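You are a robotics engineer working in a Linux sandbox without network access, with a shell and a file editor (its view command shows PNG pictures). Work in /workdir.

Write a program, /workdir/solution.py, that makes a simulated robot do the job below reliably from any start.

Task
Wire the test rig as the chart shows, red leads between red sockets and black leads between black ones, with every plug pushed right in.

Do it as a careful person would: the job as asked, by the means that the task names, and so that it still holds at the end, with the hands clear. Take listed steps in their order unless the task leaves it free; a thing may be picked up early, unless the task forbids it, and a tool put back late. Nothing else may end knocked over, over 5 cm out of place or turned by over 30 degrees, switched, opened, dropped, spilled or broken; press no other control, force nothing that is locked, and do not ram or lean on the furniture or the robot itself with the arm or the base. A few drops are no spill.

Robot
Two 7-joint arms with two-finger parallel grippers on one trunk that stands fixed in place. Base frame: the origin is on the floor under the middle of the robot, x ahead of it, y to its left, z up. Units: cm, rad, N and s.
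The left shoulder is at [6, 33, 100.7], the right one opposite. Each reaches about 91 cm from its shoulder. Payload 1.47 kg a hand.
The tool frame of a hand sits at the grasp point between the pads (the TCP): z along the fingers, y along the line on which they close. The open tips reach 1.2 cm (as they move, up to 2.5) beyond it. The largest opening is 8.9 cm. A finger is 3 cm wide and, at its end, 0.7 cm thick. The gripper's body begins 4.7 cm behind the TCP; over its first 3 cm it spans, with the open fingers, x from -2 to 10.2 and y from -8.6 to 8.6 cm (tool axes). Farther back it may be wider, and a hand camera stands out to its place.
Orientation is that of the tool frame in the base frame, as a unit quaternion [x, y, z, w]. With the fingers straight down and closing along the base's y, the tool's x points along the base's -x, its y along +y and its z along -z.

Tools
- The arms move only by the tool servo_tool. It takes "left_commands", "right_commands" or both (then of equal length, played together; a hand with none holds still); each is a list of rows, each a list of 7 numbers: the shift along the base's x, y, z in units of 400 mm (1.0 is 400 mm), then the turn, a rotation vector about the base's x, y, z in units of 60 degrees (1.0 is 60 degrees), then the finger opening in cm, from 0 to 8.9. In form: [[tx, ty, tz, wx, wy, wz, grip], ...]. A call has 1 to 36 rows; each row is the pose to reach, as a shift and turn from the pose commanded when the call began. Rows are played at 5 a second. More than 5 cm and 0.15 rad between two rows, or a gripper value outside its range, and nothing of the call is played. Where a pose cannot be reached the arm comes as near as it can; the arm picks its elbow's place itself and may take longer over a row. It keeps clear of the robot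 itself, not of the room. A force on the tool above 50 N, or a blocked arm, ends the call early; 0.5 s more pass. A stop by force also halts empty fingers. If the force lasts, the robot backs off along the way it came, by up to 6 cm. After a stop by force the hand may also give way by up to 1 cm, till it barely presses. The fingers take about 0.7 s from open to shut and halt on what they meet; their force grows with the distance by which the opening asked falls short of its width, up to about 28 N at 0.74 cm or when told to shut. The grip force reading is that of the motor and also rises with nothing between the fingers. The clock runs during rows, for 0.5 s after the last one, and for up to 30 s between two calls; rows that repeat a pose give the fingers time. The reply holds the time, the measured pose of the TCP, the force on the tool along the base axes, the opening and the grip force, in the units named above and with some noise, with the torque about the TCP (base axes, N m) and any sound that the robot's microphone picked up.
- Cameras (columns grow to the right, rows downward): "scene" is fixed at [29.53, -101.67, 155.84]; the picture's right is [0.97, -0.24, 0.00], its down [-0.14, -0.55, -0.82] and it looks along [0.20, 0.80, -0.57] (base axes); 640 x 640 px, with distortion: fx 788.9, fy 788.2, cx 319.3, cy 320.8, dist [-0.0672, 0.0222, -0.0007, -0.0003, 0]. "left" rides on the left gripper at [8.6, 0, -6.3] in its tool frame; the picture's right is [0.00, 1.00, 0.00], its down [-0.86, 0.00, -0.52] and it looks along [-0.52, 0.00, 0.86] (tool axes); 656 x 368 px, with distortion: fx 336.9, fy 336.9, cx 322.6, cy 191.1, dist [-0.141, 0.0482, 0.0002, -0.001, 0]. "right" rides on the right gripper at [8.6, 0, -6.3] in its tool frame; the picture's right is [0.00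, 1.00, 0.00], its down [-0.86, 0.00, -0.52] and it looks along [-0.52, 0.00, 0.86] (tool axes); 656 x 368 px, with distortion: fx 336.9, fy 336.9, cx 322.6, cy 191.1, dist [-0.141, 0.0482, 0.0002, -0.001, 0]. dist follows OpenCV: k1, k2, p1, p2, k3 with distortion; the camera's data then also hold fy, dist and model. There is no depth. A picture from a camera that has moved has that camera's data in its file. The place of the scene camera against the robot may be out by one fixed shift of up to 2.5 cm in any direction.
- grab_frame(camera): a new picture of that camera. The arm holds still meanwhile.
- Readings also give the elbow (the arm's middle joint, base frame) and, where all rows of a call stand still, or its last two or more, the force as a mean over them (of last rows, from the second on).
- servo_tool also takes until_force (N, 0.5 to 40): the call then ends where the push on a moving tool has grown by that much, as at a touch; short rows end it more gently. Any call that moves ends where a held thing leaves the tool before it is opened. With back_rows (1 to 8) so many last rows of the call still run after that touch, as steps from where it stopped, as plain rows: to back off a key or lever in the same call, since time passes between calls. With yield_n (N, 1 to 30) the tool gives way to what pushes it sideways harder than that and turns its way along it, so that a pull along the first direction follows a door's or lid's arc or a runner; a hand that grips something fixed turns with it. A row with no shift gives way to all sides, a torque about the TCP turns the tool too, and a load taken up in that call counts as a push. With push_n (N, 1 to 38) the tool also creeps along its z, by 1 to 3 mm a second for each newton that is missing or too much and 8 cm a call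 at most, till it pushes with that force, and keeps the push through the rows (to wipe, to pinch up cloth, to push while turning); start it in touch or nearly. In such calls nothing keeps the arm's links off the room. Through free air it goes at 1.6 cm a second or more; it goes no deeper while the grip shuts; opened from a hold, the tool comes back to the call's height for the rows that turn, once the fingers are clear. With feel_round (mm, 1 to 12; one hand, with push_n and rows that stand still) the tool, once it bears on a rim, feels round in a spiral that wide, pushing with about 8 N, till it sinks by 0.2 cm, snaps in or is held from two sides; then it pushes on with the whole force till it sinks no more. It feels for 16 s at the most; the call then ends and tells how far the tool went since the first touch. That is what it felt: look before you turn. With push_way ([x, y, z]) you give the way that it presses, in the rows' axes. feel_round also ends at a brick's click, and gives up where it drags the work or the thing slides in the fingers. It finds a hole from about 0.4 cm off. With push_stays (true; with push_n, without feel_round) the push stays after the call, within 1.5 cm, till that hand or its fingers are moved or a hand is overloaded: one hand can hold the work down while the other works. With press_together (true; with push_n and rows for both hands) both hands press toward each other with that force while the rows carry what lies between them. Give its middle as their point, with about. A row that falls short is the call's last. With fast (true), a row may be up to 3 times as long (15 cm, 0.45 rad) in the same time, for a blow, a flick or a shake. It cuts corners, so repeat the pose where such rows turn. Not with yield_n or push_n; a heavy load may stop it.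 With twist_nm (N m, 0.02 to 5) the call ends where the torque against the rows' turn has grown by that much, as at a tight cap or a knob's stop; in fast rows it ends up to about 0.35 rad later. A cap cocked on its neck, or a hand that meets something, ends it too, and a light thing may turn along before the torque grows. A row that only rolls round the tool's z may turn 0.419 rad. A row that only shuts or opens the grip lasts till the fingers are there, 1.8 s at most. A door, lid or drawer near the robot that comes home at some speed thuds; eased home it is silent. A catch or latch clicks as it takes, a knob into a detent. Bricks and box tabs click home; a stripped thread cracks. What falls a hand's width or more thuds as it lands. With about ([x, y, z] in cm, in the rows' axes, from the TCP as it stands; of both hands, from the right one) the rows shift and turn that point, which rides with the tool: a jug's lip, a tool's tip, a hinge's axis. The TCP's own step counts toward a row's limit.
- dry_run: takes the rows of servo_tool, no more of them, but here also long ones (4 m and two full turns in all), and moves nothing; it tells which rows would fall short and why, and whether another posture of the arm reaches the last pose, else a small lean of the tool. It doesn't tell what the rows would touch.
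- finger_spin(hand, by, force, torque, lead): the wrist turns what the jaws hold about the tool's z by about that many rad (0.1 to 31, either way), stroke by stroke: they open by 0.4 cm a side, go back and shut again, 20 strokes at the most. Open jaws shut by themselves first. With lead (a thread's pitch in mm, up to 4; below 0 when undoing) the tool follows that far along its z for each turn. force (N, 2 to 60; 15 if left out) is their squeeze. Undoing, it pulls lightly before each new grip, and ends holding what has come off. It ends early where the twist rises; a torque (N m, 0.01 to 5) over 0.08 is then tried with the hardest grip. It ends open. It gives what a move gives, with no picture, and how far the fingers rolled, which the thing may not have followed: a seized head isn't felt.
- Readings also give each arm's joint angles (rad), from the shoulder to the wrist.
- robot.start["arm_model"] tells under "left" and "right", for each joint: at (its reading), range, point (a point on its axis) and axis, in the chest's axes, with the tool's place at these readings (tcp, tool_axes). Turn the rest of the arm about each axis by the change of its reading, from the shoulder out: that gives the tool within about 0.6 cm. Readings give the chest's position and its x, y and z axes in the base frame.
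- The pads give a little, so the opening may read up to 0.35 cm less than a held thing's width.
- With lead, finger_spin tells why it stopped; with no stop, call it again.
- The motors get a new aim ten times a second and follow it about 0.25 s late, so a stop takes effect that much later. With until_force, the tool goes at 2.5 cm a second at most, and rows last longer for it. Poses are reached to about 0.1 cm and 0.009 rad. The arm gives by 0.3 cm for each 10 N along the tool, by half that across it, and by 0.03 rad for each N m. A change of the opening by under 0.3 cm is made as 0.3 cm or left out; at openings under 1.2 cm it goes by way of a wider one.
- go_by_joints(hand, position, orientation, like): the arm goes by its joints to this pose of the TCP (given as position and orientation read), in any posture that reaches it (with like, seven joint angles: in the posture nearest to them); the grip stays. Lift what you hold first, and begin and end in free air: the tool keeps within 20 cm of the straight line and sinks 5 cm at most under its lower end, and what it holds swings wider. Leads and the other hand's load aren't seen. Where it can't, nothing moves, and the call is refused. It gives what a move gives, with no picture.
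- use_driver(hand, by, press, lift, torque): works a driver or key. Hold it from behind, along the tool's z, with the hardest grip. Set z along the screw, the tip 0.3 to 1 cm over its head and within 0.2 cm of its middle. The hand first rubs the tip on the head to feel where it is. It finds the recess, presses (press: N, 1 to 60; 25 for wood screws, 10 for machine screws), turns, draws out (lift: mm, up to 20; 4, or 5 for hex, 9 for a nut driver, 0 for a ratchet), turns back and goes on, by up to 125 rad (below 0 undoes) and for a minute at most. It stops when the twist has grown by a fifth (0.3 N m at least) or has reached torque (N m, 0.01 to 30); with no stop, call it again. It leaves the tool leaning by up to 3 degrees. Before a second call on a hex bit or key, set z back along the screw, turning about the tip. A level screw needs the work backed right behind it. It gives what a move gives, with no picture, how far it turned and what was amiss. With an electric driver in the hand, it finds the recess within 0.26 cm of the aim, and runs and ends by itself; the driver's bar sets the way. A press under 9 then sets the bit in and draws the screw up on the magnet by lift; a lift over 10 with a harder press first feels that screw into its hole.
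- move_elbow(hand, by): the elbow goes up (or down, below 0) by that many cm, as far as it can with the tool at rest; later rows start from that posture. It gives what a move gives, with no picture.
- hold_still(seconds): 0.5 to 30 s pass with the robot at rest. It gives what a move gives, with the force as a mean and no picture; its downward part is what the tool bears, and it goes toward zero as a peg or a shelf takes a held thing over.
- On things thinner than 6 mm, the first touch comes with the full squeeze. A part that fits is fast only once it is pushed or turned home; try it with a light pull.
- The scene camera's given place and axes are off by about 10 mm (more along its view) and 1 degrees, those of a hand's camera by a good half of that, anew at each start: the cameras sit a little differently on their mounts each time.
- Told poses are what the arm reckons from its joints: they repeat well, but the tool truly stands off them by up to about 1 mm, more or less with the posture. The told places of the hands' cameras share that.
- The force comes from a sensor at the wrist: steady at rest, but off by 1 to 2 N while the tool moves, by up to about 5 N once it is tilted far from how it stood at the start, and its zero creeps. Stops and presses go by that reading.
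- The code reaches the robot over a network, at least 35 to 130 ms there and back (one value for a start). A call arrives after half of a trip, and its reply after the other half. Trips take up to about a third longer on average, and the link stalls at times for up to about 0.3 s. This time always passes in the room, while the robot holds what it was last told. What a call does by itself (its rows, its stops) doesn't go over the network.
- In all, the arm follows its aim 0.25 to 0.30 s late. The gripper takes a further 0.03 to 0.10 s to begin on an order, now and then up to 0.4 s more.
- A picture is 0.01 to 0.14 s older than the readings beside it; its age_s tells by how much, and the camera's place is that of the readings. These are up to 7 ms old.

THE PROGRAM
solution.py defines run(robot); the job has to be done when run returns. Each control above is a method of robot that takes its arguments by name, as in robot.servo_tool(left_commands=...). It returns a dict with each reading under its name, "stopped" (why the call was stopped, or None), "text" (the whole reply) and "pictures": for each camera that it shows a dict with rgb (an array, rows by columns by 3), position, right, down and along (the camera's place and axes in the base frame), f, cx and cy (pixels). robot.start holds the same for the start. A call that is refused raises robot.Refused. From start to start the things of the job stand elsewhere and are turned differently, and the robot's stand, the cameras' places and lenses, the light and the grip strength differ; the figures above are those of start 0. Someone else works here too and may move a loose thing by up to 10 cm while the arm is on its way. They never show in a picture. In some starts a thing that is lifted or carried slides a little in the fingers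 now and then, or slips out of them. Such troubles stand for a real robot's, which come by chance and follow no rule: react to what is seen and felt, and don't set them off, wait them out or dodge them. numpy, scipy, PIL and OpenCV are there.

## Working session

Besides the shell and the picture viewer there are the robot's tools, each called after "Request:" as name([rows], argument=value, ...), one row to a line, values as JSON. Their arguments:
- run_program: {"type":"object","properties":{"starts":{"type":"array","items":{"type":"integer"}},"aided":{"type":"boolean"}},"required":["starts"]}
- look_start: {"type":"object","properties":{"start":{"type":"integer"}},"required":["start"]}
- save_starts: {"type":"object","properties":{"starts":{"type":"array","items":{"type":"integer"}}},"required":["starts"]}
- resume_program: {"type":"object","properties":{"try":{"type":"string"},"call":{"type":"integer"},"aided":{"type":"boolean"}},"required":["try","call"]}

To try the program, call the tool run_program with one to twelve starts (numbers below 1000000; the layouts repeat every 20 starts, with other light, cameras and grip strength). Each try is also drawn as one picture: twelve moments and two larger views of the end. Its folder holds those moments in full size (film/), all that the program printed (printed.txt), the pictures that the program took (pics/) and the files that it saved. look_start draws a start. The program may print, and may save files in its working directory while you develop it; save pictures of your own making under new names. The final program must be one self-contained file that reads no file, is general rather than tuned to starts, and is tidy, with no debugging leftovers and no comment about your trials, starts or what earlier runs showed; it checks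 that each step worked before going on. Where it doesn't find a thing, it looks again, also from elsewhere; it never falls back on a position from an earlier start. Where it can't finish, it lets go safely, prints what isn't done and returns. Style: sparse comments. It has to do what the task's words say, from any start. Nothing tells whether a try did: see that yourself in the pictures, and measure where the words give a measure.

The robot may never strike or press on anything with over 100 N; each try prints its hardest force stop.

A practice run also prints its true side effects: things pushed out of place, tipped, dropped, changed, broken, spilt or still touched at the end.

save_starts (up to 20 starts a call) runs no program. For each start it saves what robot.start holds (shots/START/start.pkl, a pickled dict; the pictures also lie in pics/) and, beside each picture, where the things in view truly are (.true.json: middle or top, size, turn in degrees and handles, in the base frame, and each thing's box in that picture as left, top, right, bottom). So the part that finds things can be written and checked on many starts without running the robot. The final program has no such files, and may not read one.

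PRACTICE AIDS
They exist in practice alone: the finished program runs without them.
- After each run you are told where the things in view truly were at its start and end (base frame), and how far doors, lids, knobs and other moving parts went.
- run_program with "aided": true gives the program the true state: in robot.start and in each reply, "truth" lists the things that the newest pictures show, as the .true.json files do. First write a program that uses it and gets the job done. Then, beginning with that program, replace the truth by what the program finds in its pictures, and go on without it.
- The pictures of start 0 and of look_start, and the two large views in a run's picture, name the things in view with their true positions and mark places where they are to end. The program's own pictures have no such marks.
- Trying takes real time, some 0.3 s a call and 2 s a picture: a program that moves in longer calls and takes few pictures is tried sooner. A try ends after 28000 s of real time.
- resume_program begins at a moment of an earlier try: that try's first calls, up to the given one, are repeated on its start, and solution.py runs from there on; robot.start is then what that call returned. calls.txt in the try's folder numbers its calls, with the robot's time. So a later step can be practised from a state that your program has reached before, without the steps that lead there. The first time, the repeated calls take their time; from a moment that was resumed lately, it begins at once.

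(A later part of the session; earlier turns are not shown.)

```bash
cd /workdir; cat src/70_plan.py; cat src/57_pairing.py
```

```text
# ---------------------------------------------------------------- planning

LOOK_HEIGHT, SHOULDER_ROOM = 11.0, 0.4
REACH = BARREL_L / 2 + PIN_L
WIDTHS = {"barrel": (1.05, 1.45), "ends": (2.2, 3.1), "cord": (0.1, 0.8)}


class Grasp:
    """A pinch on a plug's barrel, its ends or its cord. `centre` and `axis` of what is held are in the tool frame.

    `slack` is how far short of its pose the hand may stop and still take hold.
    """

    def __init__(self, kind, centre, axis, p, R, retreat, opening, slack):
        self.kind, self.p, self.R, self.retreat, self.opening, self.slack = kind, p, R, retreat, opening, slack
        self.centre, self.axis = (centre - p) @ R, axis @ R
        self.cost, self.trail = 0.0, 0.0

    @property
    def tip(self):
        return self.centre + REACH * self.axis

    def holds(self, width):
        return WIDTHS[self.kind][0] < width < WIDTHS[self.kind][1]

    def follow(self, plug):
        """Go along with the plug to its newly measured place."""
        change = turn(np.cross(self.R @ self.axis, plug.axis))
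        self.R, self.retreat = change @ self.R, change @ self.retreat
        self.p = plug.centre - self.R @ self.centre

    def settle(self, pose):
        """The fingers have closed at this pose and drawn the thing between them."""
        centre = self.p + self.R @ self.centre
        self.p, self.R = pose
        self.centre = (centre - self.p) @ self.R * [1, 0, 1]

    def way_back(self):
        return [(self.p + length * self.retreat, self.R) for length in (5, LOOK_HEIGHT)]

    def contact(self):
        """The length of the barrel that lies between the pads."""
        line = self.centre + np.linspace(-0.5, 0.5, 28)[:, None] * BARREL_L * self.axis
        return BARREL_L * np.mean((np.abs(line[:, 0]) < FINGER_HALF) & (line[:, 2] < FINGER_TIP - 0.03))

    def tip_room(self, world):
        """How much farther the fingertips could go before they touch the bench or a unit."""
        tips = self.p + np.array([[x, side * (self.opening / 2 + y), FINGER_TIP] for x in (-1.5, 0, 1.5)
                                  for side in (-1, 1) for y in (0, 0.7)]) @ self.R.T
        depths = np.arange(-0.3, 1.0, 0.03)
        tips = tips - depths[:, None, None] * self.retreat
        free = np.minimum(world.bench_distance(tips), world.rig_distance(tips)).min(1) > 0
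        return depths[-1 if free.all() else free.argmin()]

    def over(self, place, yaw, height):
        """The tool pose that has the pin upright, its tip `height` over a place."""
        R = frame(-UP, heading(yaw)) @ frame(self.axis, UP).T
        return place + height * UP - R @ self.tip, R

    def sighting(self, place, yaw, height):
        """The pose with the pin upright and its tip `height` up the camera's line of sight to a place."""
        p, R = self.over(place, yaw, 0)
        ray = R @ (self.tip - CAMERA_PLACE)
        return p + ray * height / ray[2], R

    def hover(self, socket, yaw):
        """The pose that shows the hole between the pin's tip and the picture's lower edge."""
        _, down, along = (self.tip - CAMERA_PLACE) @ CAMERA_AXES
        return self.sighting(socket + np.clip(18 * (0.49 - down / along), 0.8, 1.6) * heading(yaw), yaw, 3.0)

    def depth(self, pose, hole):
        return hole[2] - (pose[0] + pose[1] @ self.tip)[2]

    def lying(self, place, yaw):
        """The tool pose that has the held thing level at a place, with the hand over it."""
        R = frame(heading(yaw), -UP) @ frame(self.axis, UP).T
        return place - R @ self.centre, R


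def way_in(axis, roll):
    return turn(axis * roll) @ frame(axis, 1e-3 * AHEAD - UP)[:, 0]


def side_grasp(kind, centre, axis, roll, lean, opening, depth):
    """The hand leans toward the cord, the fingers just short of the barrel's shoulder and `depth` past its axis."""
    inward = way_in(axis, roll)
    R = frame(np.cos(lean) * inward + np.sin(lean) * axis, -axis)
    along = BARREL_L / 2 - SHOULDER_ROOM - FINGER_TIP * np.sin(lean) - FINGER_HALF * np.cos(lean)
    inset = depth - FINGER_TIP * np.cos(lean) - FINGER_HALF * np.sin(lean)
    return Grasp(kind, centre, axis, centre + along * axis + inset * inward, R, -inward, opening, max(depth - 0.12, 0.2))


def end_grasp(plug, roll, side, offset):
    """The fingertips rest on the pin and the sleeve; this needs no room beside the plug."""
    inward = way_in(plug.axis, roll)
    R = frame(inward, side * np.cross(plug.axis, inward))
    p = plug.centre - (FINGER_TIP + SLEEVE_R) * inward + offset * R[:, 0]
    return Grasp("ends", plug.centre, plug.axis, p, R, -inward, 4.2, 0.25)


def hand_distance(points, opening):
    """From points in the tool frame to the hand."""
    folded = np.concatenate([points[..., :1], np.abs(points[..., 1:2]) - opening / 2, points[..., 2:]], -1)
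    balls = hand_balls(opening)
    balls = balls[balls[:, 2] < -1]
    return np.min([box_distance(folded, (-FINGER_HALF, 0, -0.8), (FINGER_HALF, 0.7, FINGER_TIP)),
                   box_distance(folded, (-0.7, 0, -1.8), (0.7, 1.35, 1.8)),
                   (norm(points[..., None, :] - balls[:, :3]) - balls[:, 3]).min(-1)], 0)


def lowest_finger(pose):
    corners = np.array([[x, 0, z] for x in (-FINGER_HALF, FINGER_HALF) for z in (-0.8, FINGER_TIP)])
    return (pose[0] + corners @ pose[1].T)[:, 2].min()


def hand_room(world, poses, opening):
    """The least room between the hand and fixed things, but for that under the fingertips."""
    balls = hand_balls(opening)
    centres = np.array([p + balls[:, :3] @ R.T for p, R in poses])
    surfaces = np.minimum(world.rig_distance(centres), world.bench_distance(centres)) + 0.6 * (balls[:, 2] > 1.5)
    return (np.minimum(surfaces, world.upright_distance(centres)) - balls[:, 3]).min()


def clutter_near(plug, plugs, bench, spot, reach=18):
    """Rows of (x, y, z, radius, harm) for the plugs and cords round a spot on a plug or its cord."""
    rows = [np.zeros((0, 5))]
    for other in plugs:
        if other is not plug or norm(spot - plug.centre) > 3:
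            line = other.centre + np.outer([-2, -0.8, -0.4, 0, 0.4, 0.8, 1.8, 2.4, 2.8], other.axis)
            rows.append(np.c_[line, [0.3] + [BARREL_R] * 5 + [PIN_R] * 3, [3] + [12] * 5 + [3] * 3])
        if other.cord is not None and len(other.cord) > 1:
            cord = np.r_[other.cord, 0.5 * (other.cord[1:] + other.cord[:-1])]
            if other is plug or other.mate is plug:
                cord = cord[norm(cord - spot) > 2.8]
            low = np.abs(cord[:, 2] - bench) < 0.7
            cord[low, 2] = bench + 0.2
            rows.append(np.c_[cord, np.full(len(cord), 0.2), np.where(low, 2.5, 1.2)])
    rows = np.concatenate(rows)
    return rows[norm(rows[:, :3] - spot) < reach]


def risk(world, grasp, clutter, failed):
    """What a grasp costs for the things near it and for failures at like poses; infinite if there is no room."""
    way = grasp.p + np.arange(0, 8, 1.3)[:, None] * grasp.retreat
    room = hand_room(world, [(p, grasp.R) for p in way], grasp.opening)
    if room < 0.15 or grasp.tip_room(world) < 0.03:
        return np.inf
    cost = 2.5 * max(0, 0.6 - room)
    cost += sum(2.0 / (1 + (norm(grasp.p - p) + 6 * norm(turn_between(R, grasp.R))) ** 2) for p, R in failed)
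    if len(clutter):
        local, margin = (clutter[:, :3] - way[:, None]) @ grasp.R, 0.1 + 1.3 * clutter[:, 3]
        half = grasp.opening / 2
        touched = (margin - hand_distance(local, grasp.opening).min(0)) / 0.4
        caged = (margin - box_distance(local[0], (-1.5, -half, -4.7), (1.5, half, FINGER_TIP))) / 0.4
        cost += max((clutter[:, 4] * np.clip(touched, 0, 1)).max(),
                    (np.maximum(clutter[:, 4], 3.5) * np.clip(caged, 0, 1)).max())
    return cost


def rolls_about(axis, lying):
    if lying:
        return np.array([0, 0.1, -0.1, 0.18, -0.18, 0.26, -0.26])
    return np.arange(-5, 7) * np.pi / 6 if abs(axis[2]) > 0.5 else np.arange(-4, 5) * 0.3


def cheapest(grasps):
    return sorted((grasp for grasp in grasps if np.isfinite(grasp.cost)), key=lambda grasp: grasp.cost)


def barrel_grasps(world, plug, plugs, failed, least_contact=1.0, leans=(0.18, 0.09, 0.02, 0.28, 0.4)):
    """Ways to take a plug by its barrel, the cheapest first."""
    clutter = clutter_near(plug, plugs, world.bench, plug.tail)
    lying = abs(plug.centre[2] - world.bench) < 1.3
    styles = [(4 * abs(lean - 0.18) + (2.0 if lying else 0.2) * abs(roll), roll, lean)
              for roll in rolls_about(plug.axis, lying) for lean in leans]
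    options = []
    for base, roll, lean in sorted(styles):
        if options and base > options[0].cost + 1.0:
            break
        found = []
        for opening, depth in itertools.product((3.0, 2.4, 1.9), (0.8, 0.57, 0.45, 0.33, 0.22)):
            grasp = side_grasp("barrel", plug.centre, plug.axis, roll, lean, opening, depth)
            contact = grasp.contact()
            grasp.cost = base + 0.4 * (3 - opening) + 1.2 * max(0, 2 - contact) + 2.5 * max(0, 0.57 - depth)
            if contact >= least_contact and all(other.cost > grasp.cost for other in found):
                grasp.cost += risk(world, grasp, clutter, failed)
                found.append(grasp)
        options = cheapest(options + cheapest(found)[:1])
    return options


def end_grasps(world, plug, plugs, failed):
    if abs(plug.axis[2]) > 0.3:
        return []
    clutter = clutter_near(plug, plugs, world.bench, plug.tail)
    options = []
    for roll, side, offset in itertools.product(np.arange(-4, 5) * 0.12, (1, -1), (0, 0.5, -0.5, 0.9, -0.9, 1.2, -1.2)):
        grasp = end_grasp(plug, roll, side, offset)
        grasp.cost = 0.7 + 0.8 * abs(roll) + 0.7 * offset ** 2 + risk(world, grasp, clutter, failed)
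        options.append(grasp)
    return cheapest(options)


def cord_grasps(world, plug, plugs, failed):
    """Ways to pinch the cord that leads from a plug, near its loose end."""
    options = []
    for i in range(3, 0 if plug.cord is None else len(plug.cord) - 2, 2):
        trail = CORD_LENGTH - i * CORD_STEP if plug.port else i * CORD_STEP
        if not 3 < trail < 26:
            continue
        spot, axis = plug.cord[i].copy(), unit(plug.cord[i + 2] - plug.cord[i - 2]) * (1 if plug.port else -1)
        lying = abs(spot[2] - world.bench) < 0.8
        if lying:
            spot[2], axis = world.bench + 0.2, unit(axis * [1, 1, 0])
        clutter = clutter_near(plug, plugs, world.bench, spot)
        found = []
        for roll, sense in itertools.product([0] if lying else rolls_about(axis, False), (1, -1)):
            grasp = side_grasp("cord", spot, sense * axis, roll, 0, 2.0 if lying else 3.0, 0.14 if lying else 1.0)
            grasp.trail, grasp.axis = trail, sense * grasp.axis
            grasp.cost = 0.8 + 0.15 * trail + 1.5 * (1 - grasp.retreat[2]) + risk(world, grasp, clutter, failed)
            found.append(grasp)
        options += cheapest(found)[:2]
    return cheapest(options)


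def carry_route(world, grasp, socket, yaw, swing, front):
    """Waypoints from the grasp to over a socket. They come from the front, which keeps the cord off the rig."""
    hover, R = grasp.hover(socket, yaw)
    high = socket[2] + (7 if grasp.p[0] < min(world.row, socket[0]) - 4 else 13)
    pin = grasp.R @ grasp.axis
    lifted = grasp.p + 3 * (-pin if pin[2] < -0.7 else grasp.retreat)
    raised, before = (np.r_[p[:2], max(high, lifted[2])] for p in (lifted, socket - front * heading(yaw)))
    route = [(lifted, grasp.R), (raised, grasp.R)]
    if swing:
        route.append((0.6 * raised + 0.4 * before, turn(swing * UP) @ grasp.R))
    return route + [(before, turn(0.4 * turn_between(R, route[-1][1])) @ R), (hover + 1.5 * UP, R), (hover, R)]


def way_out(pose, yaw):
    """Waypoints off a seated plug: back, then fingers down so that no cord stays on them, then up."""
    p, R = pose
    back = p - 2.6 * heading(yaw) + 0.3 * UP
    dipped = turn(0.7 * np.cross(UP, heading(yaw))) @ R
    drawn = back + FINGER_TIP * (R - dipped)[:, 2] - 3.5 * heading(yaw) + 1.5 * UP
    return [(back, R), (drawn, dipped), (drawn - 3 * heading(yaw) + 12 * UP, dipped)]


def strokes(world, grasp, key, yaw, angle):
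    """Tool positions (start, end) that draw the pin's tip across a socket and on, as far as there is room."""
    box = world.unit_of(key)
    for way in angle + np.pi * np.array([0, 1, -0.5, 0.5]):
        line = []
        for length in np.arange(-0.8, 4.5, 0.25):
            pose = grasp.over(world.sockets[key] + length * heading(box.yaw + way), yaw, 0)
            if length * np.cos(way) < 3 and hand_room(world, [pose], 2 * BARREL_R) > 0.1:
                line.append(pose[0])
            elif length > -0.7:
                break
        if len(line) > 11:
            yield line[0], line[-1]


Way = namedtuple("Way", "cost yaw route finish")


def ways_to_socket(world, grasp, key):
    """Ways to carry a held plug to a socket (route), put it in and leave it (finish), the cheapest first."""
    socket, ways = world.sockets[key], []
    for offset in (0, 0.25, -0.25, 0.42, -0.42, 0.6, -0.6, 0.8, -0.8, 1.05):
        yaw = world.unit_of(key).yaw + offset
        seated = grasp.over(socket, yaw, -PIN_L)
        finish = [seated] + way_out(seated, yaw)
        room = hand_room(world, interpolate([grasp.hover(socket, yaw)] + finish[:3], 0.7), RELEASE)
        for swing, front in itertools.product((0, 1.5, -1.5), (13, 6)) if room > 0.1 else ():
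            angle = norm(turn_between(turn(swing * UP) @ grasp.R, seated[1]))
            if angle < 2.6 and not (swing and angle > norm(turn_between(grasp.R, seated[1])) - 0.5):
                cost = 1.5 * offset ** 2 + 0.3 * abs(swing) + 3 * max(0, 0.35 - room) + 0.1 * (13 - front)
                ways.append(Way(cost, yaw, carry_route(world, grasp, socket, yaw, swing, front), finish))
    return sorted(ways, key=lambda way: way.cost)


def ways_to_bench(world, grasp, pose, clutter, anchor, aim):
    """Waypoints from a pose to where the held thing lies on open bench, the best first.

    `anchor` is the lead's seated plug, if it has one; `aim` is the place along the bench to head for, if any.
    """
    p, R = pose
    here, ways = p + R @ grasp.centre, []
    lying = here[2] < world.bench + 3 and here[0] > world.front - 4 and world.rig_distance(here) > 0.5
    high = p[2] + 1.5 if lying else max(p[2] + 2, world.bench + 15 + 0.3 * grasp.trail)
    places = here[1] + np.array([0, 4, -4, 9, -9]) if aim is None else aim + np.array([0, 3, -3, 7, -7, 12, -12])
    for back, y, yaw in itertools.product((8, 10, 12.5, 15, 18), places, np.arange(12) * np.pi / 6):
        place = np.array([world.row - back, min(y, world.wall - 12), world.bench + BARREL_R])
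        goal, turned = grasp.lying(place, yaw)
        body = place + np.outer([-1.5, 0, 1.5], heading(yaw))
        cost = (np.where(clutter[:, 4:] < 3, 3.0, 4.2) - norm(clutter[:, None, :3] - body)).max(initial=0)
        cost += 0.2 * lying * max(0, (here - place) @ R @ grasp.axis)
        cost += 0.6 * max(0, 7.5 + 0.6 * grasp.trail - world.rig_distance(place))
< truncated lines 299-301 >
....kind == "barrel" else 1.5) * norm(turn_between(R, turned))
        cost += 2 * lying * (norm(place - here) + 5 * norm(turn_between(R, turned)) < 3)
        if anchor is not None:
            cost += 2 * max(0, norm(place - 2.5 * heading(yaw) - anchor.tail) - CORD_LENGTH + grasp.trail + 7)
        lifted = p + (high - p[2]) * (grasp.retreat if lying else UP)
        crossing = (np.r_[goal[:2], max(high, goal[2] + 1)], turned)
        if lying and world.rig_distance(np.linspace(here, place, 8)).min() < min(3, world.rig_distance(here) - 0.3):
            continue
        ways.append((cost, [(lifted, R), crossing, (goal + UP, turned)]))
    return [route for _, route in sorted(ways, key=lambda way: way[0])]


def simulate(arm, starts, paths):
    """A cost for each start posture and tool path; infinite where the arm can't follow."""
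    length = max(map(len, paths))
    padded = [path + path[-1:] * (length - len(path)) for path in paths]
    positions = np.array([[p for p, _ in path] for path in padded]).swapaxes(0, 1)
    rotations = np.array([[R for _, R in path] for path in padded]).swapaxes(0, 1)
    Q, ok = arm.kin.follow(np.array(starts), positions, rotations)
    margin = arm.kin.margin(Q).min(0)
    cost = np.full(len(paths), np.inf)
    ok &= margin > 0.06
    if ok.any():
        links, hand, cords = (room.min(0) for room in arm.clearance(Q[:, ok], planning=True))
        travel = np.abs(np.diff(Q[:, ok], axis=0)).sum((0, 2))
        crossing = np.abs(positions[:, ok, 1] - arm.kin.shoulder[1]).max(0) - 45
        strain = (4 * np.maximum(0.45 - margin[ok], 0) + 10 * np.maximum(0.18 - margin[ok], 0) + 0.5 * np.maximum(4 - links, 0) + 0.06 * travel
                  + 0.15 * np.maximum(crossing, 0) + 0.4 * np.clip(0.5 - cords, 0, 3))
        cost[ok] = np.where((links > 0.5) & (hand > 0), strain, np.inf)
    return cost


Plan = namedtuple("Plan", "cost arm posture grasp")


def best_plan(arms, grasps, ways_of):
    """The best arm, posture and grasp; arms are (arm, cost), and ways_of(grasp) lists the ways on."""
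    best = Plan(np.inf, None, None, None)
    for grasp in grasps:
        look, ways = (grasp.p + LOOK_HEIGHT * grasp.retreat, grasp.R), None
        for arm, extra in arms:
            base = grasp.cost + extra
            if best.cost < base + 1.2 or norm(grasp.p - arm.kin.shoulder) > 92:
                continue
            ways = ways_of(grasp) if ways is None else ways
            postures = arm.postures(*look, planning=True)[:10]
            for first in range(0, len(ways) if len(postures) else 0, 8):
                some = [way for way in ways[first:first + 8] if base + way.cost + 1.2 < best.cost]
                if not some:
                    break
                paths = [interpolate([look, (grasp.p, grasp.R)] + way.route + way.finish, 5.0, 0.2) for way in some]
                cost = simulate(arm, np.repeat(postures, len(some), 0), paths * len(postures))
                cost += base + np.tile([way.cost for way in some], len(postures))
                if cost.min() < best.cost:
                    best = Plan(cost.min(), arm, postures[cost.argmin() // len(some)], grasp)
    return best if best.arm else None
def support(views, world, colour, path):
    """The share of a cord's path that the views bear out, of what they can see of it."""
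    seen = np.array([visibility(view, world, colour, path) for view in views])
    value = np.array([view.sample(view.cord_map[colour], path) for view in views])
    clear = seen.sum(0) > 1.5
    return float(np.mean((seen * value).sum(0)[clear] / seen.sum(0)[clear] > 0.3)) if clear.sum() > 3 else 1.0


def best_pairs(ends, weights):
    """The pairing of some of the ends with the greatest total weight."""
    if len(ends) < 2:
        return 0.0, []
    first, rest = ends[0], ends[1:]
    best = best_pairs(rest, weights)
    for other in rest:
        weight = weights.get(frozenset((first, other)), 0)
        if weight > 0:
            total, pairs = best_pairs([end for end in rest if end is not other], weights)
            if total + weight > best[0]:
                best = (total + weight, pairs + [(first, other)])
    return best


def lies_over(views, world, red, black):
    """Where two cords cross on the bench: above 0 if the red one is on top, below 0 if the black one is."""
    fine = [np.array([np.interp(np.arange(0, len(cord) - 1, 0.125), np.arange(len(cord)), column)
                      for column in cord.T]).T for cord in (red, black)]
    gaps = cKDTree(fine[1][:, :2]).query(fine[0][:, :2])[0]
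    votes = 0
    for i in np.flatnonzero((gaps < 0.15) & (gaps == ndimage.minimum_filter1d(gaps, 25))):
        piece = fine[0][max(i - 14, 0):i + 15]
        side = unit(np.cross(piece[-1] - piece[0], UP))
        band = piece[:, None] + np.linspace(-0.35, 0.35, 7)[:, None] * side
        dips = []
        for view in views:
            if visibility(view, world, "red", piece).min() > 0.9:
                rgb = view.sample(view.rgb, band).astype(float)
                glow = (rgb[..., 0] - rgb[..., 1]).max(1)
                dips.append(glow.min() / max(np.percentile(glow, 70), 1))
        if dips:
            dev("crossing", piece[len(piece) // 2], np.array(dips))
            votes += 1 if np.median(dips) > 0.6 else -1
    return votes


class Leads:
    """What is known of the plugs of one colour, and of which two share a cord."""

    def __init__(self, colour, world):
        self.colour, self.world = colour, world
        self.loose, self.seated = [], {}

    def open_ends(self):
        return [plug for port, plug in self.seated.items() if PARTNER[port] not in self.seated]

    def free_leads(self):
        """The plugs of each lead that has no end in a socket."""
        groups = []
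        for plug in self.loose:
            if plug.mate is None:
                groups.append([plug])
            elif plug.mate.port is None and [plug.mate, plug] not in groups:
                groups.append([plug, plug.mate])
        return groups

    def forget(self, plug):
        self.loose = [other for other in self.loose if other is not plug]

    def seat(self, plug, port):
        self.forget(plug)
        plug.port, plug.cord, self.seated[port] = port, None, plug
        self.world.filled.add((port, self.colour))

    def unseat(self, plug):
        self.world.filled.remove((plug.port, self.colour))
        del self.seated[plug.port]

    def in_sight(self, views, point):
        return sum(visibility(view, self.world, self.colour, point[None])[0] for view in views) > 1.5

    def is_empty(self, views, socket):
        """Whether at least two slanting views show the bare top where a plug in this socket would be."""
        covered = []
        for view in views:
            side = unit(np.cross(view.p - socket, UP))
            barrel = socket + np.array([z * UP + w * side for z in (1.5, 1.9, 2.3, 2.7) for w in (-0.4, 0, 0.4)])
            if unit(view.p - socket)[2] < 0.9 and norm(view.p - socket) < 48 and view.sample(view.free, barrel).min() > 0.99:
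                maps = [*view.plug_map.values(), *view.cord_map.values()]
                covered.append(np.max([view.sample(image, barrel) for image in maps], 0).mean())
        dev("covered", self.colour, covered)
        return len(covered) >= 2 and max(covered) < 0.4

    def update(self, views):
        for port, plug in list(self.seated.items()):
            socket = self.world.sockets[port, self.colour]
            plug.centre, plug.axis = socket + BARREL_L / 2 * UP, -UP
            if self.is_empty(views, socket):
                print(f"The {self.colour} plug is no longer in {port}.")
                self.unseat(plug)
        most = len(PORTS) + 3 - len(self.seated)
        fresh = [plug for plug in find_plugs(views, self.world, self.colour) if plug.score > 0.55][:most]
        kept = []
        for old in self.loose:
            same = [new for new in fresh if norm(new.centre - old.centre) < 1.2 and new.axis @ old.axis > 0.85]
            sight = sum(visibility(view, self.world, self.colour, np.array([old.tail, old.tip])).min() > 0.9
                        and norm(view.p - old.centre) < 46 for view in views)
            if same:
                fresh.remove(same[0])
                if sight >= 2 or same[0].score > old.score:
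                    old.centre, old.axis, old.score = same[0].centre, same[0].axis, same[0].score
            thick = thickness(views, self.world, self.colour, old.centre)
            if same or (sight < 2 and (thick is None or thick > 0.3)):
                kept.append(old)
        self.loose = sorted(kept + fresh, key=lambda plug: -plug.score)[:most]
        self.pair(views, fresh)
        for a, b in CHART:
            if a in self.seated and b in self.seated:
                self.follow_arch(views, self.seated[a], self.seated[b])

    def follow_arch(self, views, a, b):
        """Trace the cord of a finished lead, from both ends where it can't be followed all the way."""
        ends = [end for end in (a, b) if self.in_sight(views, end.tail)]
        if all(end.cord is not None and support(views, self.world, self.colour, end.cord) > 0.8 for end in ends):
            return
        for end in ends:
            other = b if end is a else a
            arrivals, end.cord = trace(views, self.world, end, [other] + self.loose)
            dev("arch", end, other, arrivals)
            if other in arrivals:
                end.cord, other.cord = arrivals[other][1], arrivals[other][1][::-1]
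                return

    def pair(self, views, fresh):
        ends = self.open_ends() + self.loose
        weights, cords = {}, {}
        for a, b in itertools.combinations(ends, 2):
            gap = norm(a.tail - b.tail)
            if gap < CORD_LENGTH + 3 and not (a.port and b.port):
                weight = sum(np.clip((plug.score - 0.65) * 5, -0.6, 0.4) for plug in (a, b))
                side_by_side = gap < 6.5 and a.axis @ b.axis > 0.8 and a.centre[2] < self.world.bench + 2
                weight += 0.8 * side_by_side + 0.5 * (a.mate is b) * min(a.surety, 4)
                weights[frozenset((a, b))] = weight + 0.6 * (b in fresh and a.mate is not None and a.mate not in ends)
        for plug in ends:
            whole = plug.cord is not None and len(plug.cord) > 35 and plug.mate in ends
            if whole and support(views, self.world, self.colour, plug.cord) > 0.8:
                continue
            if not self.in_sight(views, plug.tail):
                continue
            arrivals, cords[plug] = trace(views, self.world, plug, [end for end in ends if end is not plug])
            for end, (fit, path) in arrivals.items():
                if fit > 0.12 and frozenset((plug, end)) in weights:
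                    weights[frozenset((plug, end))] += 1.5 + 3 * fit
                    cords[plug, end] = path
        total, pairs = best_pairs(ends, weights)
        for plug in ends:
            plug.mate, plug.surety, plug.cord = None, 0.0, cords.get(plug, plug.cord)
        for a, b in pairs:
            a.mate, b.mate = b, a
            a.surety = b.surety = total - best_pairs(ends, {**weights, frozenset((a, b)): 0})[0]
            for one, other in ((a, b), (b, a)):
                if (one, other) in cords:
                    one.cord, other.cord = cords[one, other], cords[one, other][::-1]
        self.loose = [plug for plug in self.loose if plug.mate is not None or plug.score > 0.66]


# ---------------------------------------------------------------- the held plug

def fit_held(view, pose, centre, axis):
    """The held plug's centre and axis in the tool frame, from the edges seen between the fingers.

    Its distance from the camera can't be seen and is kept. Also returns how clear the edges were.
    """
    p, R = pose
    image = np.log(cv2.GaussianBlur(view.rgb.astype(np.float32), (0, 0), 0.6) + 12)
    eye, side = (view.p - p) @ R, np.eye(3)[1]
    tip = centre + axis * (BARREL_L / 2 + PIN_L)
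    ray = unit(tip - eye)
    down = np.cross(ray, side)

    def edges(shift, tilt, lateral):
        a = turn(tilt[:, None] * side) @ axis
        c = tip + shift[:, None] * down + lateral[:, None] * side - a * (BARREL_L / 2 + PIN_L)
        near = np.cross(a, side)

        def contrast(along, rims, across_way):
            """Rims are (toward the camera, sideways); across_way is (down, sideways) for each."""
            rims, across_way = np.array(rims), np.array(across_way)
            points = (c + along * a)[:, None] + rims[:, :1] * near[:, None] + rims[:, 1:] * side
            gap = 0.045 * (across_way[:, :1] * down + across_way[:, 1:] * side)
            lower, upper = (view.project(p + (points + way * gap) @ R.T)[0] for way in (1, -1))
            return ((lookup(image, lower) - lookup(image, upper)) * view.inside(lower, 0)[..., None]).mean(1)

        def arc(radius, angles):
            return ([[radius * np.cos(t), radius * np.sin(t)] for t in angles],
                    [[np.cos(t), 0.85 * np.sin(t)] for t in angles])

        front = contrast(BARREL_L / 2, *arc(BARREL_R, (-0.9, -0.7, -0.5, 0.5, 0.7, 0.9)))
        rear = contrast(-BARREL_L / 2, *arc(BARREL_R, (-0.7, -0.45, -0.2, 0, 0.2, 0.45, 0.7)))
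        pin = contrast(BARREL_L / 2 + PIN_L - 0.1, *arc(PIN_R - 0.03, (-1.5, -0.9, -0.3, 0.3, 0.9, 1.5)))
        clear = np.sqrt(1.2 * np.tanh(np.maximum(np.c_[front[:, 1:].mean(1), -rear[:, 0], pin[:, 2]], 0) / 1.2))
        # The barrel's side is smooth, so an edge across it speaks against the pose.
        rough = np.max([np.abs(contrast(along, *arc(BARREL_R, (-0.4, 0, 0.4)))).max(1)
                        for along in np.arange(-1.1, 1.15, 0.14)], 0)
        return clear.sum(1) - 1.5 * rough - 0.8 * tilt ** 2 - 0.15 * shift ** 2 - 2 * lateral ** 2, c, a, clear

    best = np.zeros(3)
    for spans, counts in (((1.4, 0.45, 0.12), (95, 31, 3)), ((0.05, 0.04, 0.08), (9, 9, 9))):
        grid = np.meshgrid(*[middle + np.linspace(-s, s, n) for middle, s, n in zip(best, spans, counts)])
        grid = np.array([g.ravel() for g in grid])
        score, centres, axes, clear = edges(*grid)
        i = int(score.argmax())
        best = grid[:, i]
    return centres[i], axes[i], clear[i]


def find_hole(view, socket, reach=0.9):
    """The socket's hole, a dark spot in a bright ring, near where it should be; and how clear it is."""
    if not view.inside(view.project(socket)[0], 8):
        return socket, 0.0
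    level = np.log(view.rgb[..., 1].astype(np.float32) + 12)
    grid = level_grid(-reach, reach, -reach, reach, 0, 0.025).reshape(-1, 3) + socket
    spokes = np.array([heading(t) for t in np.arange(12) * np.pi / 6])
    hole, ring, cap = (view.sample(level, grid[:, None] + r * spokes) for r in (0.1, 0.28, 0.48))
    score = np.sort(ring - 0.7 * hole - 0.3 * cap, 1)[:, :9].mean(1)
    score[~view.inside(view.project(grid)[0], 7)] = 0
    return grid[score.argmax()], float(score.max())
```

```bash
cd /workdir; cat src/55_leads.py; cat src/50_world.py
```

```text
# ---------------------------------------------------------------- plugs and leads

CORD_LENGTH, CORD_STEP = 40.0, 0.8


class Plug:
    def __init__(self, colour, centre, axis, score=1.0):
        self.colour, self.centre, self.axis, self.score = colour, centre, axis, score
        self.port, self.mate, self.surety, self.cord, self.under = None, None, 0.0, None, set()

    @property
    def tail(self):
        return self.centre - self.axis * (BARREL_L / 2 + SLEEVE_L)

    @property
    def tip(self):
        return self.centre + self.axis * (BARREL_L / 2 + PIN_L)

    def refine(self, near, eye, bench):
        """Take in a fit made from close by, which tells little of the distance; False if it is not this plug."""
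        ray, offset = unit(self.centre - eye), near.centre - self.centre
        aside, agreement = offset - ray * (offset @ ray), near.axis @ self.axis
        plain = near.score > 0.5 and norm(offset) < 1.3 and agreement > 0.93
        shaded = near.score > 0.38 and self.score > 0.85 and norm(aside) < 0.6 and agreement > 0.88
        if not (plain or shaded):
            return False
        trust = np.clip((near.score - 0.4) / 0.3, 0, 1)
        centre, axis = self.centre + trust * (0.25 * offset + 0.75 * aside), unit(trust * near.axis + 0.5 * self.axis)
        lowest = bench + BARREL_R
        if abs(self.centre[2] - lowest + 0.05) < 0.3 and abs(self.axis[2]) < 0.12 and ray[2] < -0.5:
            centre, axis = centre + ray * (lowest - centre[2]) / ray[2], unit(axis * [1, 1, 0])
        self.centre, self.axis = centre, axis
        return True


def disc(radius):
    size = 2 * int(round(radius)) + 1
    return cv2.getStructuringElement(cv2.MORPH_ELLIPSE, (size, size))


def add_maps(view, world):
    """How red, black and golden each pixel is, and where each colour could be told at all."""
    if hasattr(view, "cord_map"):
        return
    rgb = cv2.GaussianBlur(view.rgb.astype(np.float32), (0, 0), 0.7)
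    scale = view.scale = view.focal[0] * abs(view.R[2, 2]) ** 0.5 / (view.p[2] - world.bench - 1)
    tint = redness(rgb)
    red = np.clip((tint - np.clip(np.median(tint), 0, 0.12) - 0.08) / 0.24, 0, 1)
    level = np.log(rgb.max(-1) + 10)
    around = cv2.morphologyEx(cv2.GaussianBlur(level, (0, 0), 1), cv2.MORPH_CLOSE, disc(1.5 * scale))
    not_red = 1 - np.clip(2 * red, 0, 1)
    black = np.clip((around - level - 0.15) / 0.6, 0, 1) * not_red
    matt = cv2.morphologyEx(level, cv2.MORPH_OPEN, disc(max(1, 0.17 * scale)))
    solid = np.clip((around - matt - 0.2) / 0.45, 0, 1) * not_red
    yellow = (rgb[..., 1] - rgb[..., 2]) / (rgb[..., 1] + rgb[..., 2] + 16)
    gold = np.clip((yellow - cv2.morphologyEx(yellow, cv2.MORPH_OPEN, disc(0.6 * scale)) - 0.03) / 0.12, 0, 1)
    lit = np.clip((around - np.percentile(around, 60) + 1.15) / 0.3, 0, 1).astype(np.float32)
    lit = cv2.erode(lit, disc(0.15 * scale))
    view.cord_map = {"red": cv2.GaussianBlur(red, (0, 0), 0.09 * scale),
                     "black": cv2.GaussianBlur(black, (0, 0), 0.09 * scale)}
    view.plug_map = {"red": cv2.GaussianBlur(np.clip(1.3 * red, 0, 1), (0, 0), 0.07 * scale),
                     "black": cv2.GaussianBlur(solid, (0, 0), 0.07 * scale)}
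    view.thick_map = {c: cv2.GaussianBlur(view.plug_map[c], (0, 0), 0.45 * scale) for c in COLOURS}
    view.gold_map = cv2.GaussianBlur(gold * not_red, (0, 0), 0.08 * scale)
    clear = 1 - cv2.dilate(world.dark_sides(view), disc(0.2 * scale)).astype(np.float32)
    view.open_map = {"red": view.free, "black": view.free * clear * np.maximum(lit, np.clip(2 * black, 0, 1))}


def visibility(view, world, colour, points):
    return view.sample(view.open_map[colour], points) * ~world.hidden(view.p, points)


def plug_fit(view, colour, centres, axes, band):
    """How well plugs at these poses explain the picture, about 1 at best."""
    ray = unit(centres - view.p)
    slant = np.abs((ray * axes).sum(-1, keepdims=True))
    side = unit(np.cross(ray, axes))
    along = np.cross(side, ray)
    upright = np.sqrt(1 - np.minimum(slant, 1) ** 2)
    half = BARREL_L / 2 * upright
    end = half + 0.75 * BARREL_R * slant
    one = np.ones_like(half)

    def mean(image, u, w):
        return view.sample(image, centres[:, None] + u[..., None] * along[:, None]
                           + (w * one)[..., None] * side[:, None]).mean(1)

    image = view.plug_map[colour]
    flank_u, flank_w = half * np.repeat([-0.85, -0.4, 0, 0.4, 0.85], 2), np.tile([-1, 1], 5)
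    flanks = mean(image, flank_u, flank_w * (BARREL_R - band)) - mean(image, flank_u, flank_w * (BARREL_R + band))
    nose_w, back_w = np.array([-0.4, 0.4]), np.array([-0.5, 0.5])
    nose = mean(image, np.tile(end - band, 2), nose_w) - mean(image, np.tile(end + band, 2), nose_w * 1.15)
    back = mean(image, np.tile(band - end, 2), back_w) - mean(image, np.tile(-end - band, 2), back_w * 1.2)
    sleeve = mean(image, -half - upright * np.array([0.5, 1.0, 1.5]), np.zeros(3))
    pin_u = half + upright * np.array([0.5, 0.8, 1.1, 1.4])
    pin = mean(view.gold_map, pin_u, np.zeros(4)) - 0.4 * mean(image, pin_u, np.zeros(4))
    return 0.45 * flanks + 0.15 * nose + 0.1 * back + 0.12 * sleeve + 0.25 * pin


def fit_plug(views, world, colour, centre, axis=None, reach=0.5):
    """The plug that best explains the views near a place; None if too few of them see it."""
    ring = centre + np.r_[np.zeros((1, 3)), 1.2 * np.eye(3)[:2], -1.2 * np.eye(3)[:2]]
    weights = np.array([visibility(view, world, colour, ring).mean() ** 2 * view.scale ** 0.5 for view in views])
    order = [i for i in np.argsort(-weights)[:5] if weights[i] > 0.3 * views[i].scale ** 0.5]
    if len(order) < 2:
        return None
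    random = np.random.default_rng(1)

    def score(C, A, band):
        fits = np.array([plug_fit(views[i], colour, C, A, band) for i in order])
        sunk = np.maximum(world.bench + 0.5 - C[:, 2] + 1.2 * np.abs(A[:, 2]), 0)
        return weights[order] @ fits / weights[order].sum() - 0.3 * sunk - 0.02 * np.abs(A[:, 2])

    count = 700
    C = centre + random.normal(size=(count, 3)) * reach * [0.6, 0.6, 0.5]
    A = unit(random.normal(size=(count, 3)) * [1, 1, 0.6] if axis is None
             else axis + 0.25 * random.normal(size=(count, 3)))
    for spread, band in ((0.3, 0.3), (0.22, 0.28), (0.16, 0.25), (0.12, 0.22), (0.08, 0.2), (0.05, 0.2), (0.035, 0.2)):
        best = np.argsort(-score(C, A, band))[:24 if spread > 0.1 else 10]
        pick = np.r_[best, random.choice(best, 240)]
        noise = random.normal(size=(2, len(pick), 3)) * (np.arange(len(pick)) >= len(best))[:, None]
        C, A = C[pick] + spread * noise[0], unit(A[pick] + 0.7 * spread * noise[1])
    scores = score(C, A, 0.2)
    best = np.argsort(-scores)[:20]
    best = best[A[best] @ A[best[0]] > 0.9]
    return Plug(colour, C[best].mean(0), unit(A[best].mean(0)), float(scores.max()))


def plug_seeds(views, world, colour):
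    """Places where the views agree on something as thick as a barrel."""
    row = np.array(list(world.sockets.values()))
    heights = world.bench + np.arange(0.6, 13, 0.3)
    seeds = []
    for view in views:
        thick = view.thick_map[colour] * view.open_map[colour]
        peaks = np.argwhere((thick > 0.52) & (thick == ndimage.maximum_filter(thick, int(1.5 * view.scale))))
        if not len(peaks):
            continue
        rays = view.rays(peaks[:, ::-1])
        rays = rays[rays[:, 2] < -0.4]
        points = view.p + rays[:, None] * ((heights - view.p[2]) / rays[:, 2:])[..., None]
        others = [v for v in views if v is not view]
        seen = np.array([visibility(v, world, colour, points) for v in others])
        value = np.array([v.sample(v.thick_map[colour], points) for v in others])
        agree = (seen * value).sum(0) / (seen.sum(0) + 0.25) - 0.004 * (heights - world.bench)
        x, y, gap = points[..., 0], points[..., 1], world.rig_distance(points)
        agree[(gap < 0.35) | ((gap > 9) & (heights > world.bench + 4)) | (y > world.wall - 1)
              | (y < row[:, 1].min() - 16) | (x > world.chart_x - 2) | (x < world.front - 7)] = 0
        seeds += [(agree[i].max(), points[i, agree[i].argmax()]) for i in range(len(points))]
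    places = []
    for strength, place in sorted(seeds, key=lambda seed: -seed[0]):
        near_socket = (norm((row - place)[:, :2]) < 1.1) & (place[2] - row[:, 2] < 0.5)
        seated = any(segment_distance(place, s, s + 3.5 * UP) < 1.3 for s in world.plugged)
        if strength > 0.42 and not near_socket.any() and not seated and all(norm(place - p) > 1.1 for p in places):
            places.append(place)
    return places


def thickness(views, world, colour, place):
    """How much of a barrel the views that see a place find there, up to 1; None if too few of them see it."""
    seen = np.array([visibility(view, world, colour, place[None])[0] for view in views])
    value = np.array([view.sample(view.thick_map[colour], place[None])[0] for view in views])
    return seen @ value / seen.sum() if seen.sum() > 1.5 else None


def believable(world, plugs):
    """Those of the fitted plugs that could be where they seem to be, each once and the clearest first."""
    kept = []
    for plug in sorted((plug for plug in plugs if plug and plug.score > 0.5), key=lambda plug: -plug.score):
        socket, gaps = world.socket_under(plug), world.rig_distance(np.array([plug.tail, plug.centre, plug.tip]))
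        if socket is not None:
            plug.centre, plug.axis = np.r_[socket[:2], plug.centre[2]], -UP
        elif (gaps < [-0.1, 0.3, -0.4]).any() or (gaps[1] > 9 and plug.centre[2] > world.bench + 2.4):
            continue
        if (all(norm(plug.centre - s - 1.4 * UP) > 1.3 for s in world.plugged)
                and all(segment_distance(plug.centre, k.tail, k.tip) > 1.05 for k in kept)):
            kept.append(plug)
    return kept


def find_plugs(views, world, colour):
    """Loose plugs of one colour, the clearest first."""
    plugs = believable(world, [fit_plug(views, world, colour, place) for place in plug_seeds(views, world, colour)])
    # Two plugs that touch make one blot in the pictures.
    for plug, side, along in itertools.product(list(plugs), (1.4, -1.4), (0, 1.2, -1.2)):
        place = plug.centre + side * unit(np.cross(plug.axis, UP)) + along * plug.axis
        if (abs(plug.axis[2]) < 0.5 and all(segment_distance(place, k.tail, k.tip) > 1.05 for k in plugs)
                and (thickness(views, world, colour, place) or 0) > 0.55):
            twins = [fit_plug(views, world, colour, place, sense * plug.axis, 0.3) for sense in (1, -1)]
            plugs = believable(world, plugs + twins)
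    return plugs


def trace(views, world, start, ends, width=320):
    """Follow the cord from a plug. Returns the best (score, path) to each end reached, and the best open path."""
    colour, shortest = start.colour, CORD_LENGTH - (9 if start.port else 4)
    cone = np.array([(0, 0)] + [(a, b + a * 9) for a in (0.11, 0.25, 0.45, 0.8, 1.25)
                                for b in np.arange(8) * np.pi / 4])
    bend, spin = cone.T
    paths, heads, totals = start.tail[None, None], -start.axis[None], np.zeros(1)
    arrivals, open_best = {}, (-np.inf, None)
    for n in range(1, int((CORD_LENGTH + 3.5) / CORD_STEP) + 1):
        u, v = across(heads)
        ways = (heads[:, None] * np.cos(bend)[:, None] + np.sin(bend)[:, None]
                * (u[:, None] * np.cos(spin)[:, None] + v[:, None] * np.sin(spin)[:, None]))
        points = paths[:, -1, None] + CORD_STEP * ways
        seen = np.array([visibility(view, world, colour, points) for view in views])
        value = np.array([view.sample(view.cord_map[colour], points) for view in views])
        gain = ((seen * value).sum(0) + 0.1) / (seen.sum(0) + 0.3) - 0.45
        buried = np.maximum(0.12 - np.minimum(points[..., 2] - world.bench + 3 * (points[..., 0] < world.front),
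                                              world.rig_distance(points)), 0)
        # A cord turns in a tight hairpin over a seated plug.
        stiffness = np.full((len(paths), 1), 1.6)
        for place in world.plugged:
            stiffness[norm(paths[:, -1] - place - 6.5 * UP) < 3.5] = 0.5
        bending = np.minimum(stiffness * bend ** 2, 0.55 * bend)
        score = totals[:, None] + gain - bending - 2 * buried - 0.5 * (points[..., 2] > world.bench + 19)
        order = np.argsort(-score.ravel())[:8 * width]
        parent, child = np.divmod(order, len(cone))
        points, ways, score = points[parent, child], ways[parent, child], score[parent, child]
        if n > 4:
            earlier = paths[parent, :-3]
            gaps = norm(earlier - points[:, None])
            nearest = gaps.argmin(1)
            tangent = unit(paths[parent, nearest + 1] - paths[parent, nearest])
            score = score - 0.9 * (gaps.min(1) < 0.55) * (np.abs((tangent * ways).sum(1)) > 0.85)
        order = np.argsort(-score)
        cells = np.c_[np.round(points[order] / [0.25, 0.25, 0.35]), np.round(ways[order] * 2.5)]
        order = order[np.sort(np.unique(cells, axis=0, return_index=True)[1])]
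        # No one place may fill the beam, or a fork's other branch is lost.
        zone = np.unique(np.round(points[order] / 2.0), axis=0, return_inverse=True)[1].ravel()
        rank = np.array([np.cumsum(zone == z) * (zone == z) for z in range(zone.max() + 1)]).sum(0)
        order = order[rank <= 28][:width]
        paths = np.concatenate([paths[parent[order]], points[order, None]], 1)
        heads, totals = ways[order], score[order]
        if totals[0] > open_best[0]:
            open_best = (totals[0], paths[0])
        if n * CORD_STEP >= shortest:
            for end in ends:
                miss = norm(paths[:, -1] - end.tail)
                fit = np.where((miss < 1.1) & (heads @ end.axis > 0.5), totals / n - 0.02 * miss, -np.inf)
                if fit.max() > arrivals.get(end, (-np.inf,))[0]:
                    arrivals[end] = (float(fit.max()), paths[fit.argmax()])
    return arrivals, open_best[1]


# ---------------------------------------------------------------- the rig and the room

# Each unit: its ports, its top's extent about them (back, front, left, right) and its height.
UNITS = ((PORTS[:1], (10.6, 3.4, 14.3, 5.5), 6.3),
         (PORTS[1:4], (8.6, 3.4, 13.3, 13.5), 5.8),
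         (PORTS[4:], (13.6, 3.4, 13.3, 14.6), 7.8))
NOMINAL_BENCH = 74.0


class Unit:
    """One box of the rig. Its frame lies in its top, amid its sockets."""
    CELL, MARGIN = 0.15, 80

    def __init__(self, ports, extent, height, sockets):
        keys = list(itertools.product(ports, COLOURS))
        places = np.array([sockets[key] for key in keys])
        back, front, left, right = extent
        self.low, self.high = np.array([-front, -right, -height]), np.array([back, left, 0.0])
        side = places[0] - places[-1]
        self.put(places.mean(0), np.arctan2(-side[0], side[1]))
        self.local = dict(zip(keys, (places - self.middle) @ self.axes * [1, 1, 0]))
        self.pattern = None

    def put(self, middle, yaw):
        self.middle, self.yaw, self.axes = middle, yaw, turn(yaw * UP)

    def sockets(self):
        return {key: self.middle + self.axes @ place for key, place in self.local.items()}

    def top_view(self, views):
        """The fine detail in the plane of the top, seen from straight above."""
        rim = self.CELL * self.MARGIN
        grid = level_grid(self.low[0] - rim, self.high[0] + rim, self.low[1] - rim, self.high[1] + rim, 0, self.CELL)
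        points = self.middle + grid @ self.axes.T
        total, weight = np.zeros((2,) + grid.shape[:2], np.float32)
        for view in views:
            seen = (view.sample(view.free, points) > 0.99).astype(np.float32)
            level = np.log(view.sample(view.rgb[..., 1].astype(np.float32), points) + 20)
            around = cv2.GaussianBlur(level * seen, (0, 0), 4) / (cv2.GaussianBlur(seen, (0, 0), 4) + 1e-4)
            seen *= (30 / np.maximum(norm(points - view.p), 20)) ** 4
            total += seen * np.clip(cv2.GaussianBlur(level, (0, 0), 0.7) - around, -0.4, 0.4)
            weight += seen
        return total / (weight + 0.05)

    def learn(self, views):
        self.pattern = self.top_view(views)[self.MARGIN:-self.MARGIN, self.MARGIN:-self.MARGIN].copy()

    def track(self, views):
        """Find the top's print again; True if the unit has moved."""
        image, m = self.top_view(views), self.MARGIN
        image += np.random.default_rng(0).normal(0, 0.01, image.shape).astype(np.float32)
        pivot = tuple(float(m - self.low[k] / self.CELL) for k in (1, 0))

        def match(angle):
            turned = cv2.warpAffine(image, cv2.getRotationMatrix2D(pivot, -np.degrees(angle), 1), image.shape[::-1])
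            return cv2.matchTemplate(turned, self.pattern, cv2.TM_CCOEFF_NORMED)

        angle = max(np.arange(-0.54, 0.55, 0.03), key=lambda a: match(a).max())
        angle = max(angle + np.arange(-0.024, 0.025, 0.006), key=lambda a: match(a).max())
        scores, here = match(angle), match(0)[m - 1:m + 2, m - 1:m + 2].max()
        shift = np.r_[np.array(np.unravel_index(scores.argmax(), scores.shape)) - m, 0] * self.CELL
        dev("track", self, scores.max(), here, shift, angle)
        slight = norm(shift) < 1.5 and abs(angle) < 0.1
        if scores.max() < max(0.44, here + (0.1 if slight else 0.25)):
            return False
        self.put(self.middle + turn((self.yaw + angle) * UP) @ shift, self.yaw + angle)
        return True


class World:
    def __init__(self):
        self.bench, self.wall, self.row = NOMINAL_BENCH, 200.0, 55.0
        self.chart_x, self.front = 200.0, 0.0
        self.units, self.sockets, self.filled = [], {}, set()
        self.arches = np.zeros((0, 3))

    def set_rig(self, sockets, views):
        self.units = [Unit(*shape, sockets) for shape in UNITS]
        for box in self.units:
            box.learn(views)
            self.sockets.update(box.sockets())
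        self.bench = float(np.mean([box.middle[2] + box.low[2] for box in self.units]))
        self.row = self.units[1].middle[0]
        self.chart_x, self.front = self.row + 12, self.row - 21

    def track(self, views, units):
        """Follow those of the units that have moved; True if there are any."""
        moved = [box for box in units if box.track(views)]
        for box in moved:
            self.sockets.update(box.sockets())
        return bool(moved)

    def unit_of(self, key):
        return next(box for box in self.units if key in box.local)

    def socket_under(self, plug):
        """The place of the socket that a plug stands in, if any."""
        for place in self.sockets.values():
            if plug.axis[2] < -0.9 and norm((plug.centre - place)[:2]) < 0.7 and 0.8 < plug.centre[2] - place[2] < 3.0:
                return place
        return None

    @property
    def plugged(self):
        return [self.sockets[key] for key in sorted(self.filled)]

    def rig_distance(self, points):
        d = np.full(points.shape[:-1], 99.0)
        for box in self.units:
            d = np.minimum(d, box_distance((points - box.middle) @ box.axes, box.low, box.high))
        return d

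    def bench_distance(self, points):
        return np.maximum(points[..., 2] - self.bench, self.row - 27 - points[..., 0])

    def upright_distance(self, points):
        """To the wall, the chart, the robot's mast and the seated plugs."""
        x, y, z = points[..., 0], points[..., 1], points[..., 2]
        chart = np.maximum(0.9 * (self.chart_x - x) + 0.4 * (z - self.bench), z - self.bench - 32)
        d = np.minimum(np.minimum(self.wall - y, np.hypot(x + 9, y) - 4), chart)
        for place in self.plugged:
            d = np.minimum(d, segment_distance(points, place, place + 4 * UP) - BARREL_R)
        return d

    def cord_distance(self, points):
        """To the cords that stand up from the sockets."""
        rising = [place + z * UP for place in self.plugged for z in (4, 7)]
        if not rising:
            return np.full(points.shape[:-1], 20.0)
        return np.minimum(cKDTree(np.r_[self.arches, rising]).query(points, distance_upper_bound=20)[0], 20)

    def dark_sides(self, view):
        """The pixels that show the black sides of the amplifier and the crossover."""
        mask = np.zeros(view.rgb.shape[:2], np.uint8)
        steps = np.linspace(0, 1, 12)[:, None]
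        for box in self.units[:2]:
            (x0, y0, z0), (x1, y1, _) = box.low, box.high
            rim = box.middle + np.array([[x0, y0, 0], [x0, y1, 0], [x1, y1, 0], [x1, y0, 0]]) @ box.axes.T
            for a, b in zip(rim, np.roll(rim, -1, 0)):
                if np.dot(np.cross(UP, b - a), view.p - a) > -3:
                    top = a + steps * (b - a)
                    uv = view.project(np.array([top, top + z0 * UP]))[0]
                    for i in range(len(steps) - 1):
                        quad = np.r_[uv[0, i:i + 2], uv[1, i:i + 2][::-1]]
                        if quad.min() > -900:
                            cv2.fillPoly(mask, [quad.round().astype(np.int32)], 1)
        return mask

    def hidden(self, eye, points):
        """Whether a unit stands between the eye and each point."""
        out = np.zeros(points.shape[:-1], bool)
        for box in self.units:
            o, d = (eye - box.middle) @ box.axes, (points - eye) @ box.axes
            d = np.where(np.abs(d) < 1e-6, 1e-6, d)
            t0, t1 = (box.low - o) / d, (box.high - 0.25 - o) / d
            enter = np.minimum(t0, t1).max(-1)
            out |= (enter < np.maximum(t0, t1).min(-1)) & (enter > 0) & (enter < 1)
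        return out


def find_wall(views, world):
    """Where the bench's wood gives way to the wall at its left end."""
    out = world.sockets["OUT", "red"]
    cell, start = 0.25, out[1] + 8
    grid = level_grid(out[0] - 21, out[0] - 7, start, start + 24, world.bench, cell)
    edges = []
    for view in views:
        seen = view.sample(view.free, grid) > 0.99
        rgb = view.sample(view.rgb, grid).astype(float) + 8
        warmth = np.ma.median(np.ma.array(np.log(rgb[..., 0] / rgb[..., 2]), mask=~seen), 0).filled(0)
        steps = [(np.median(warmth[i - 10:i]) - np.median(warmth[i:i + 10]) + warmth[i - 1] - warmth[i + 1])
                 * (seen[:, i - 10:i + 10].mean(0).min() > 0.4) for i in range(10, len(warmth) - 10)]
        if max(steps) > 0.15:
            edges.append(start + cell * (10 + int(np.argmax(steps))))
    return float(np.median(edges)) if edges else None
```

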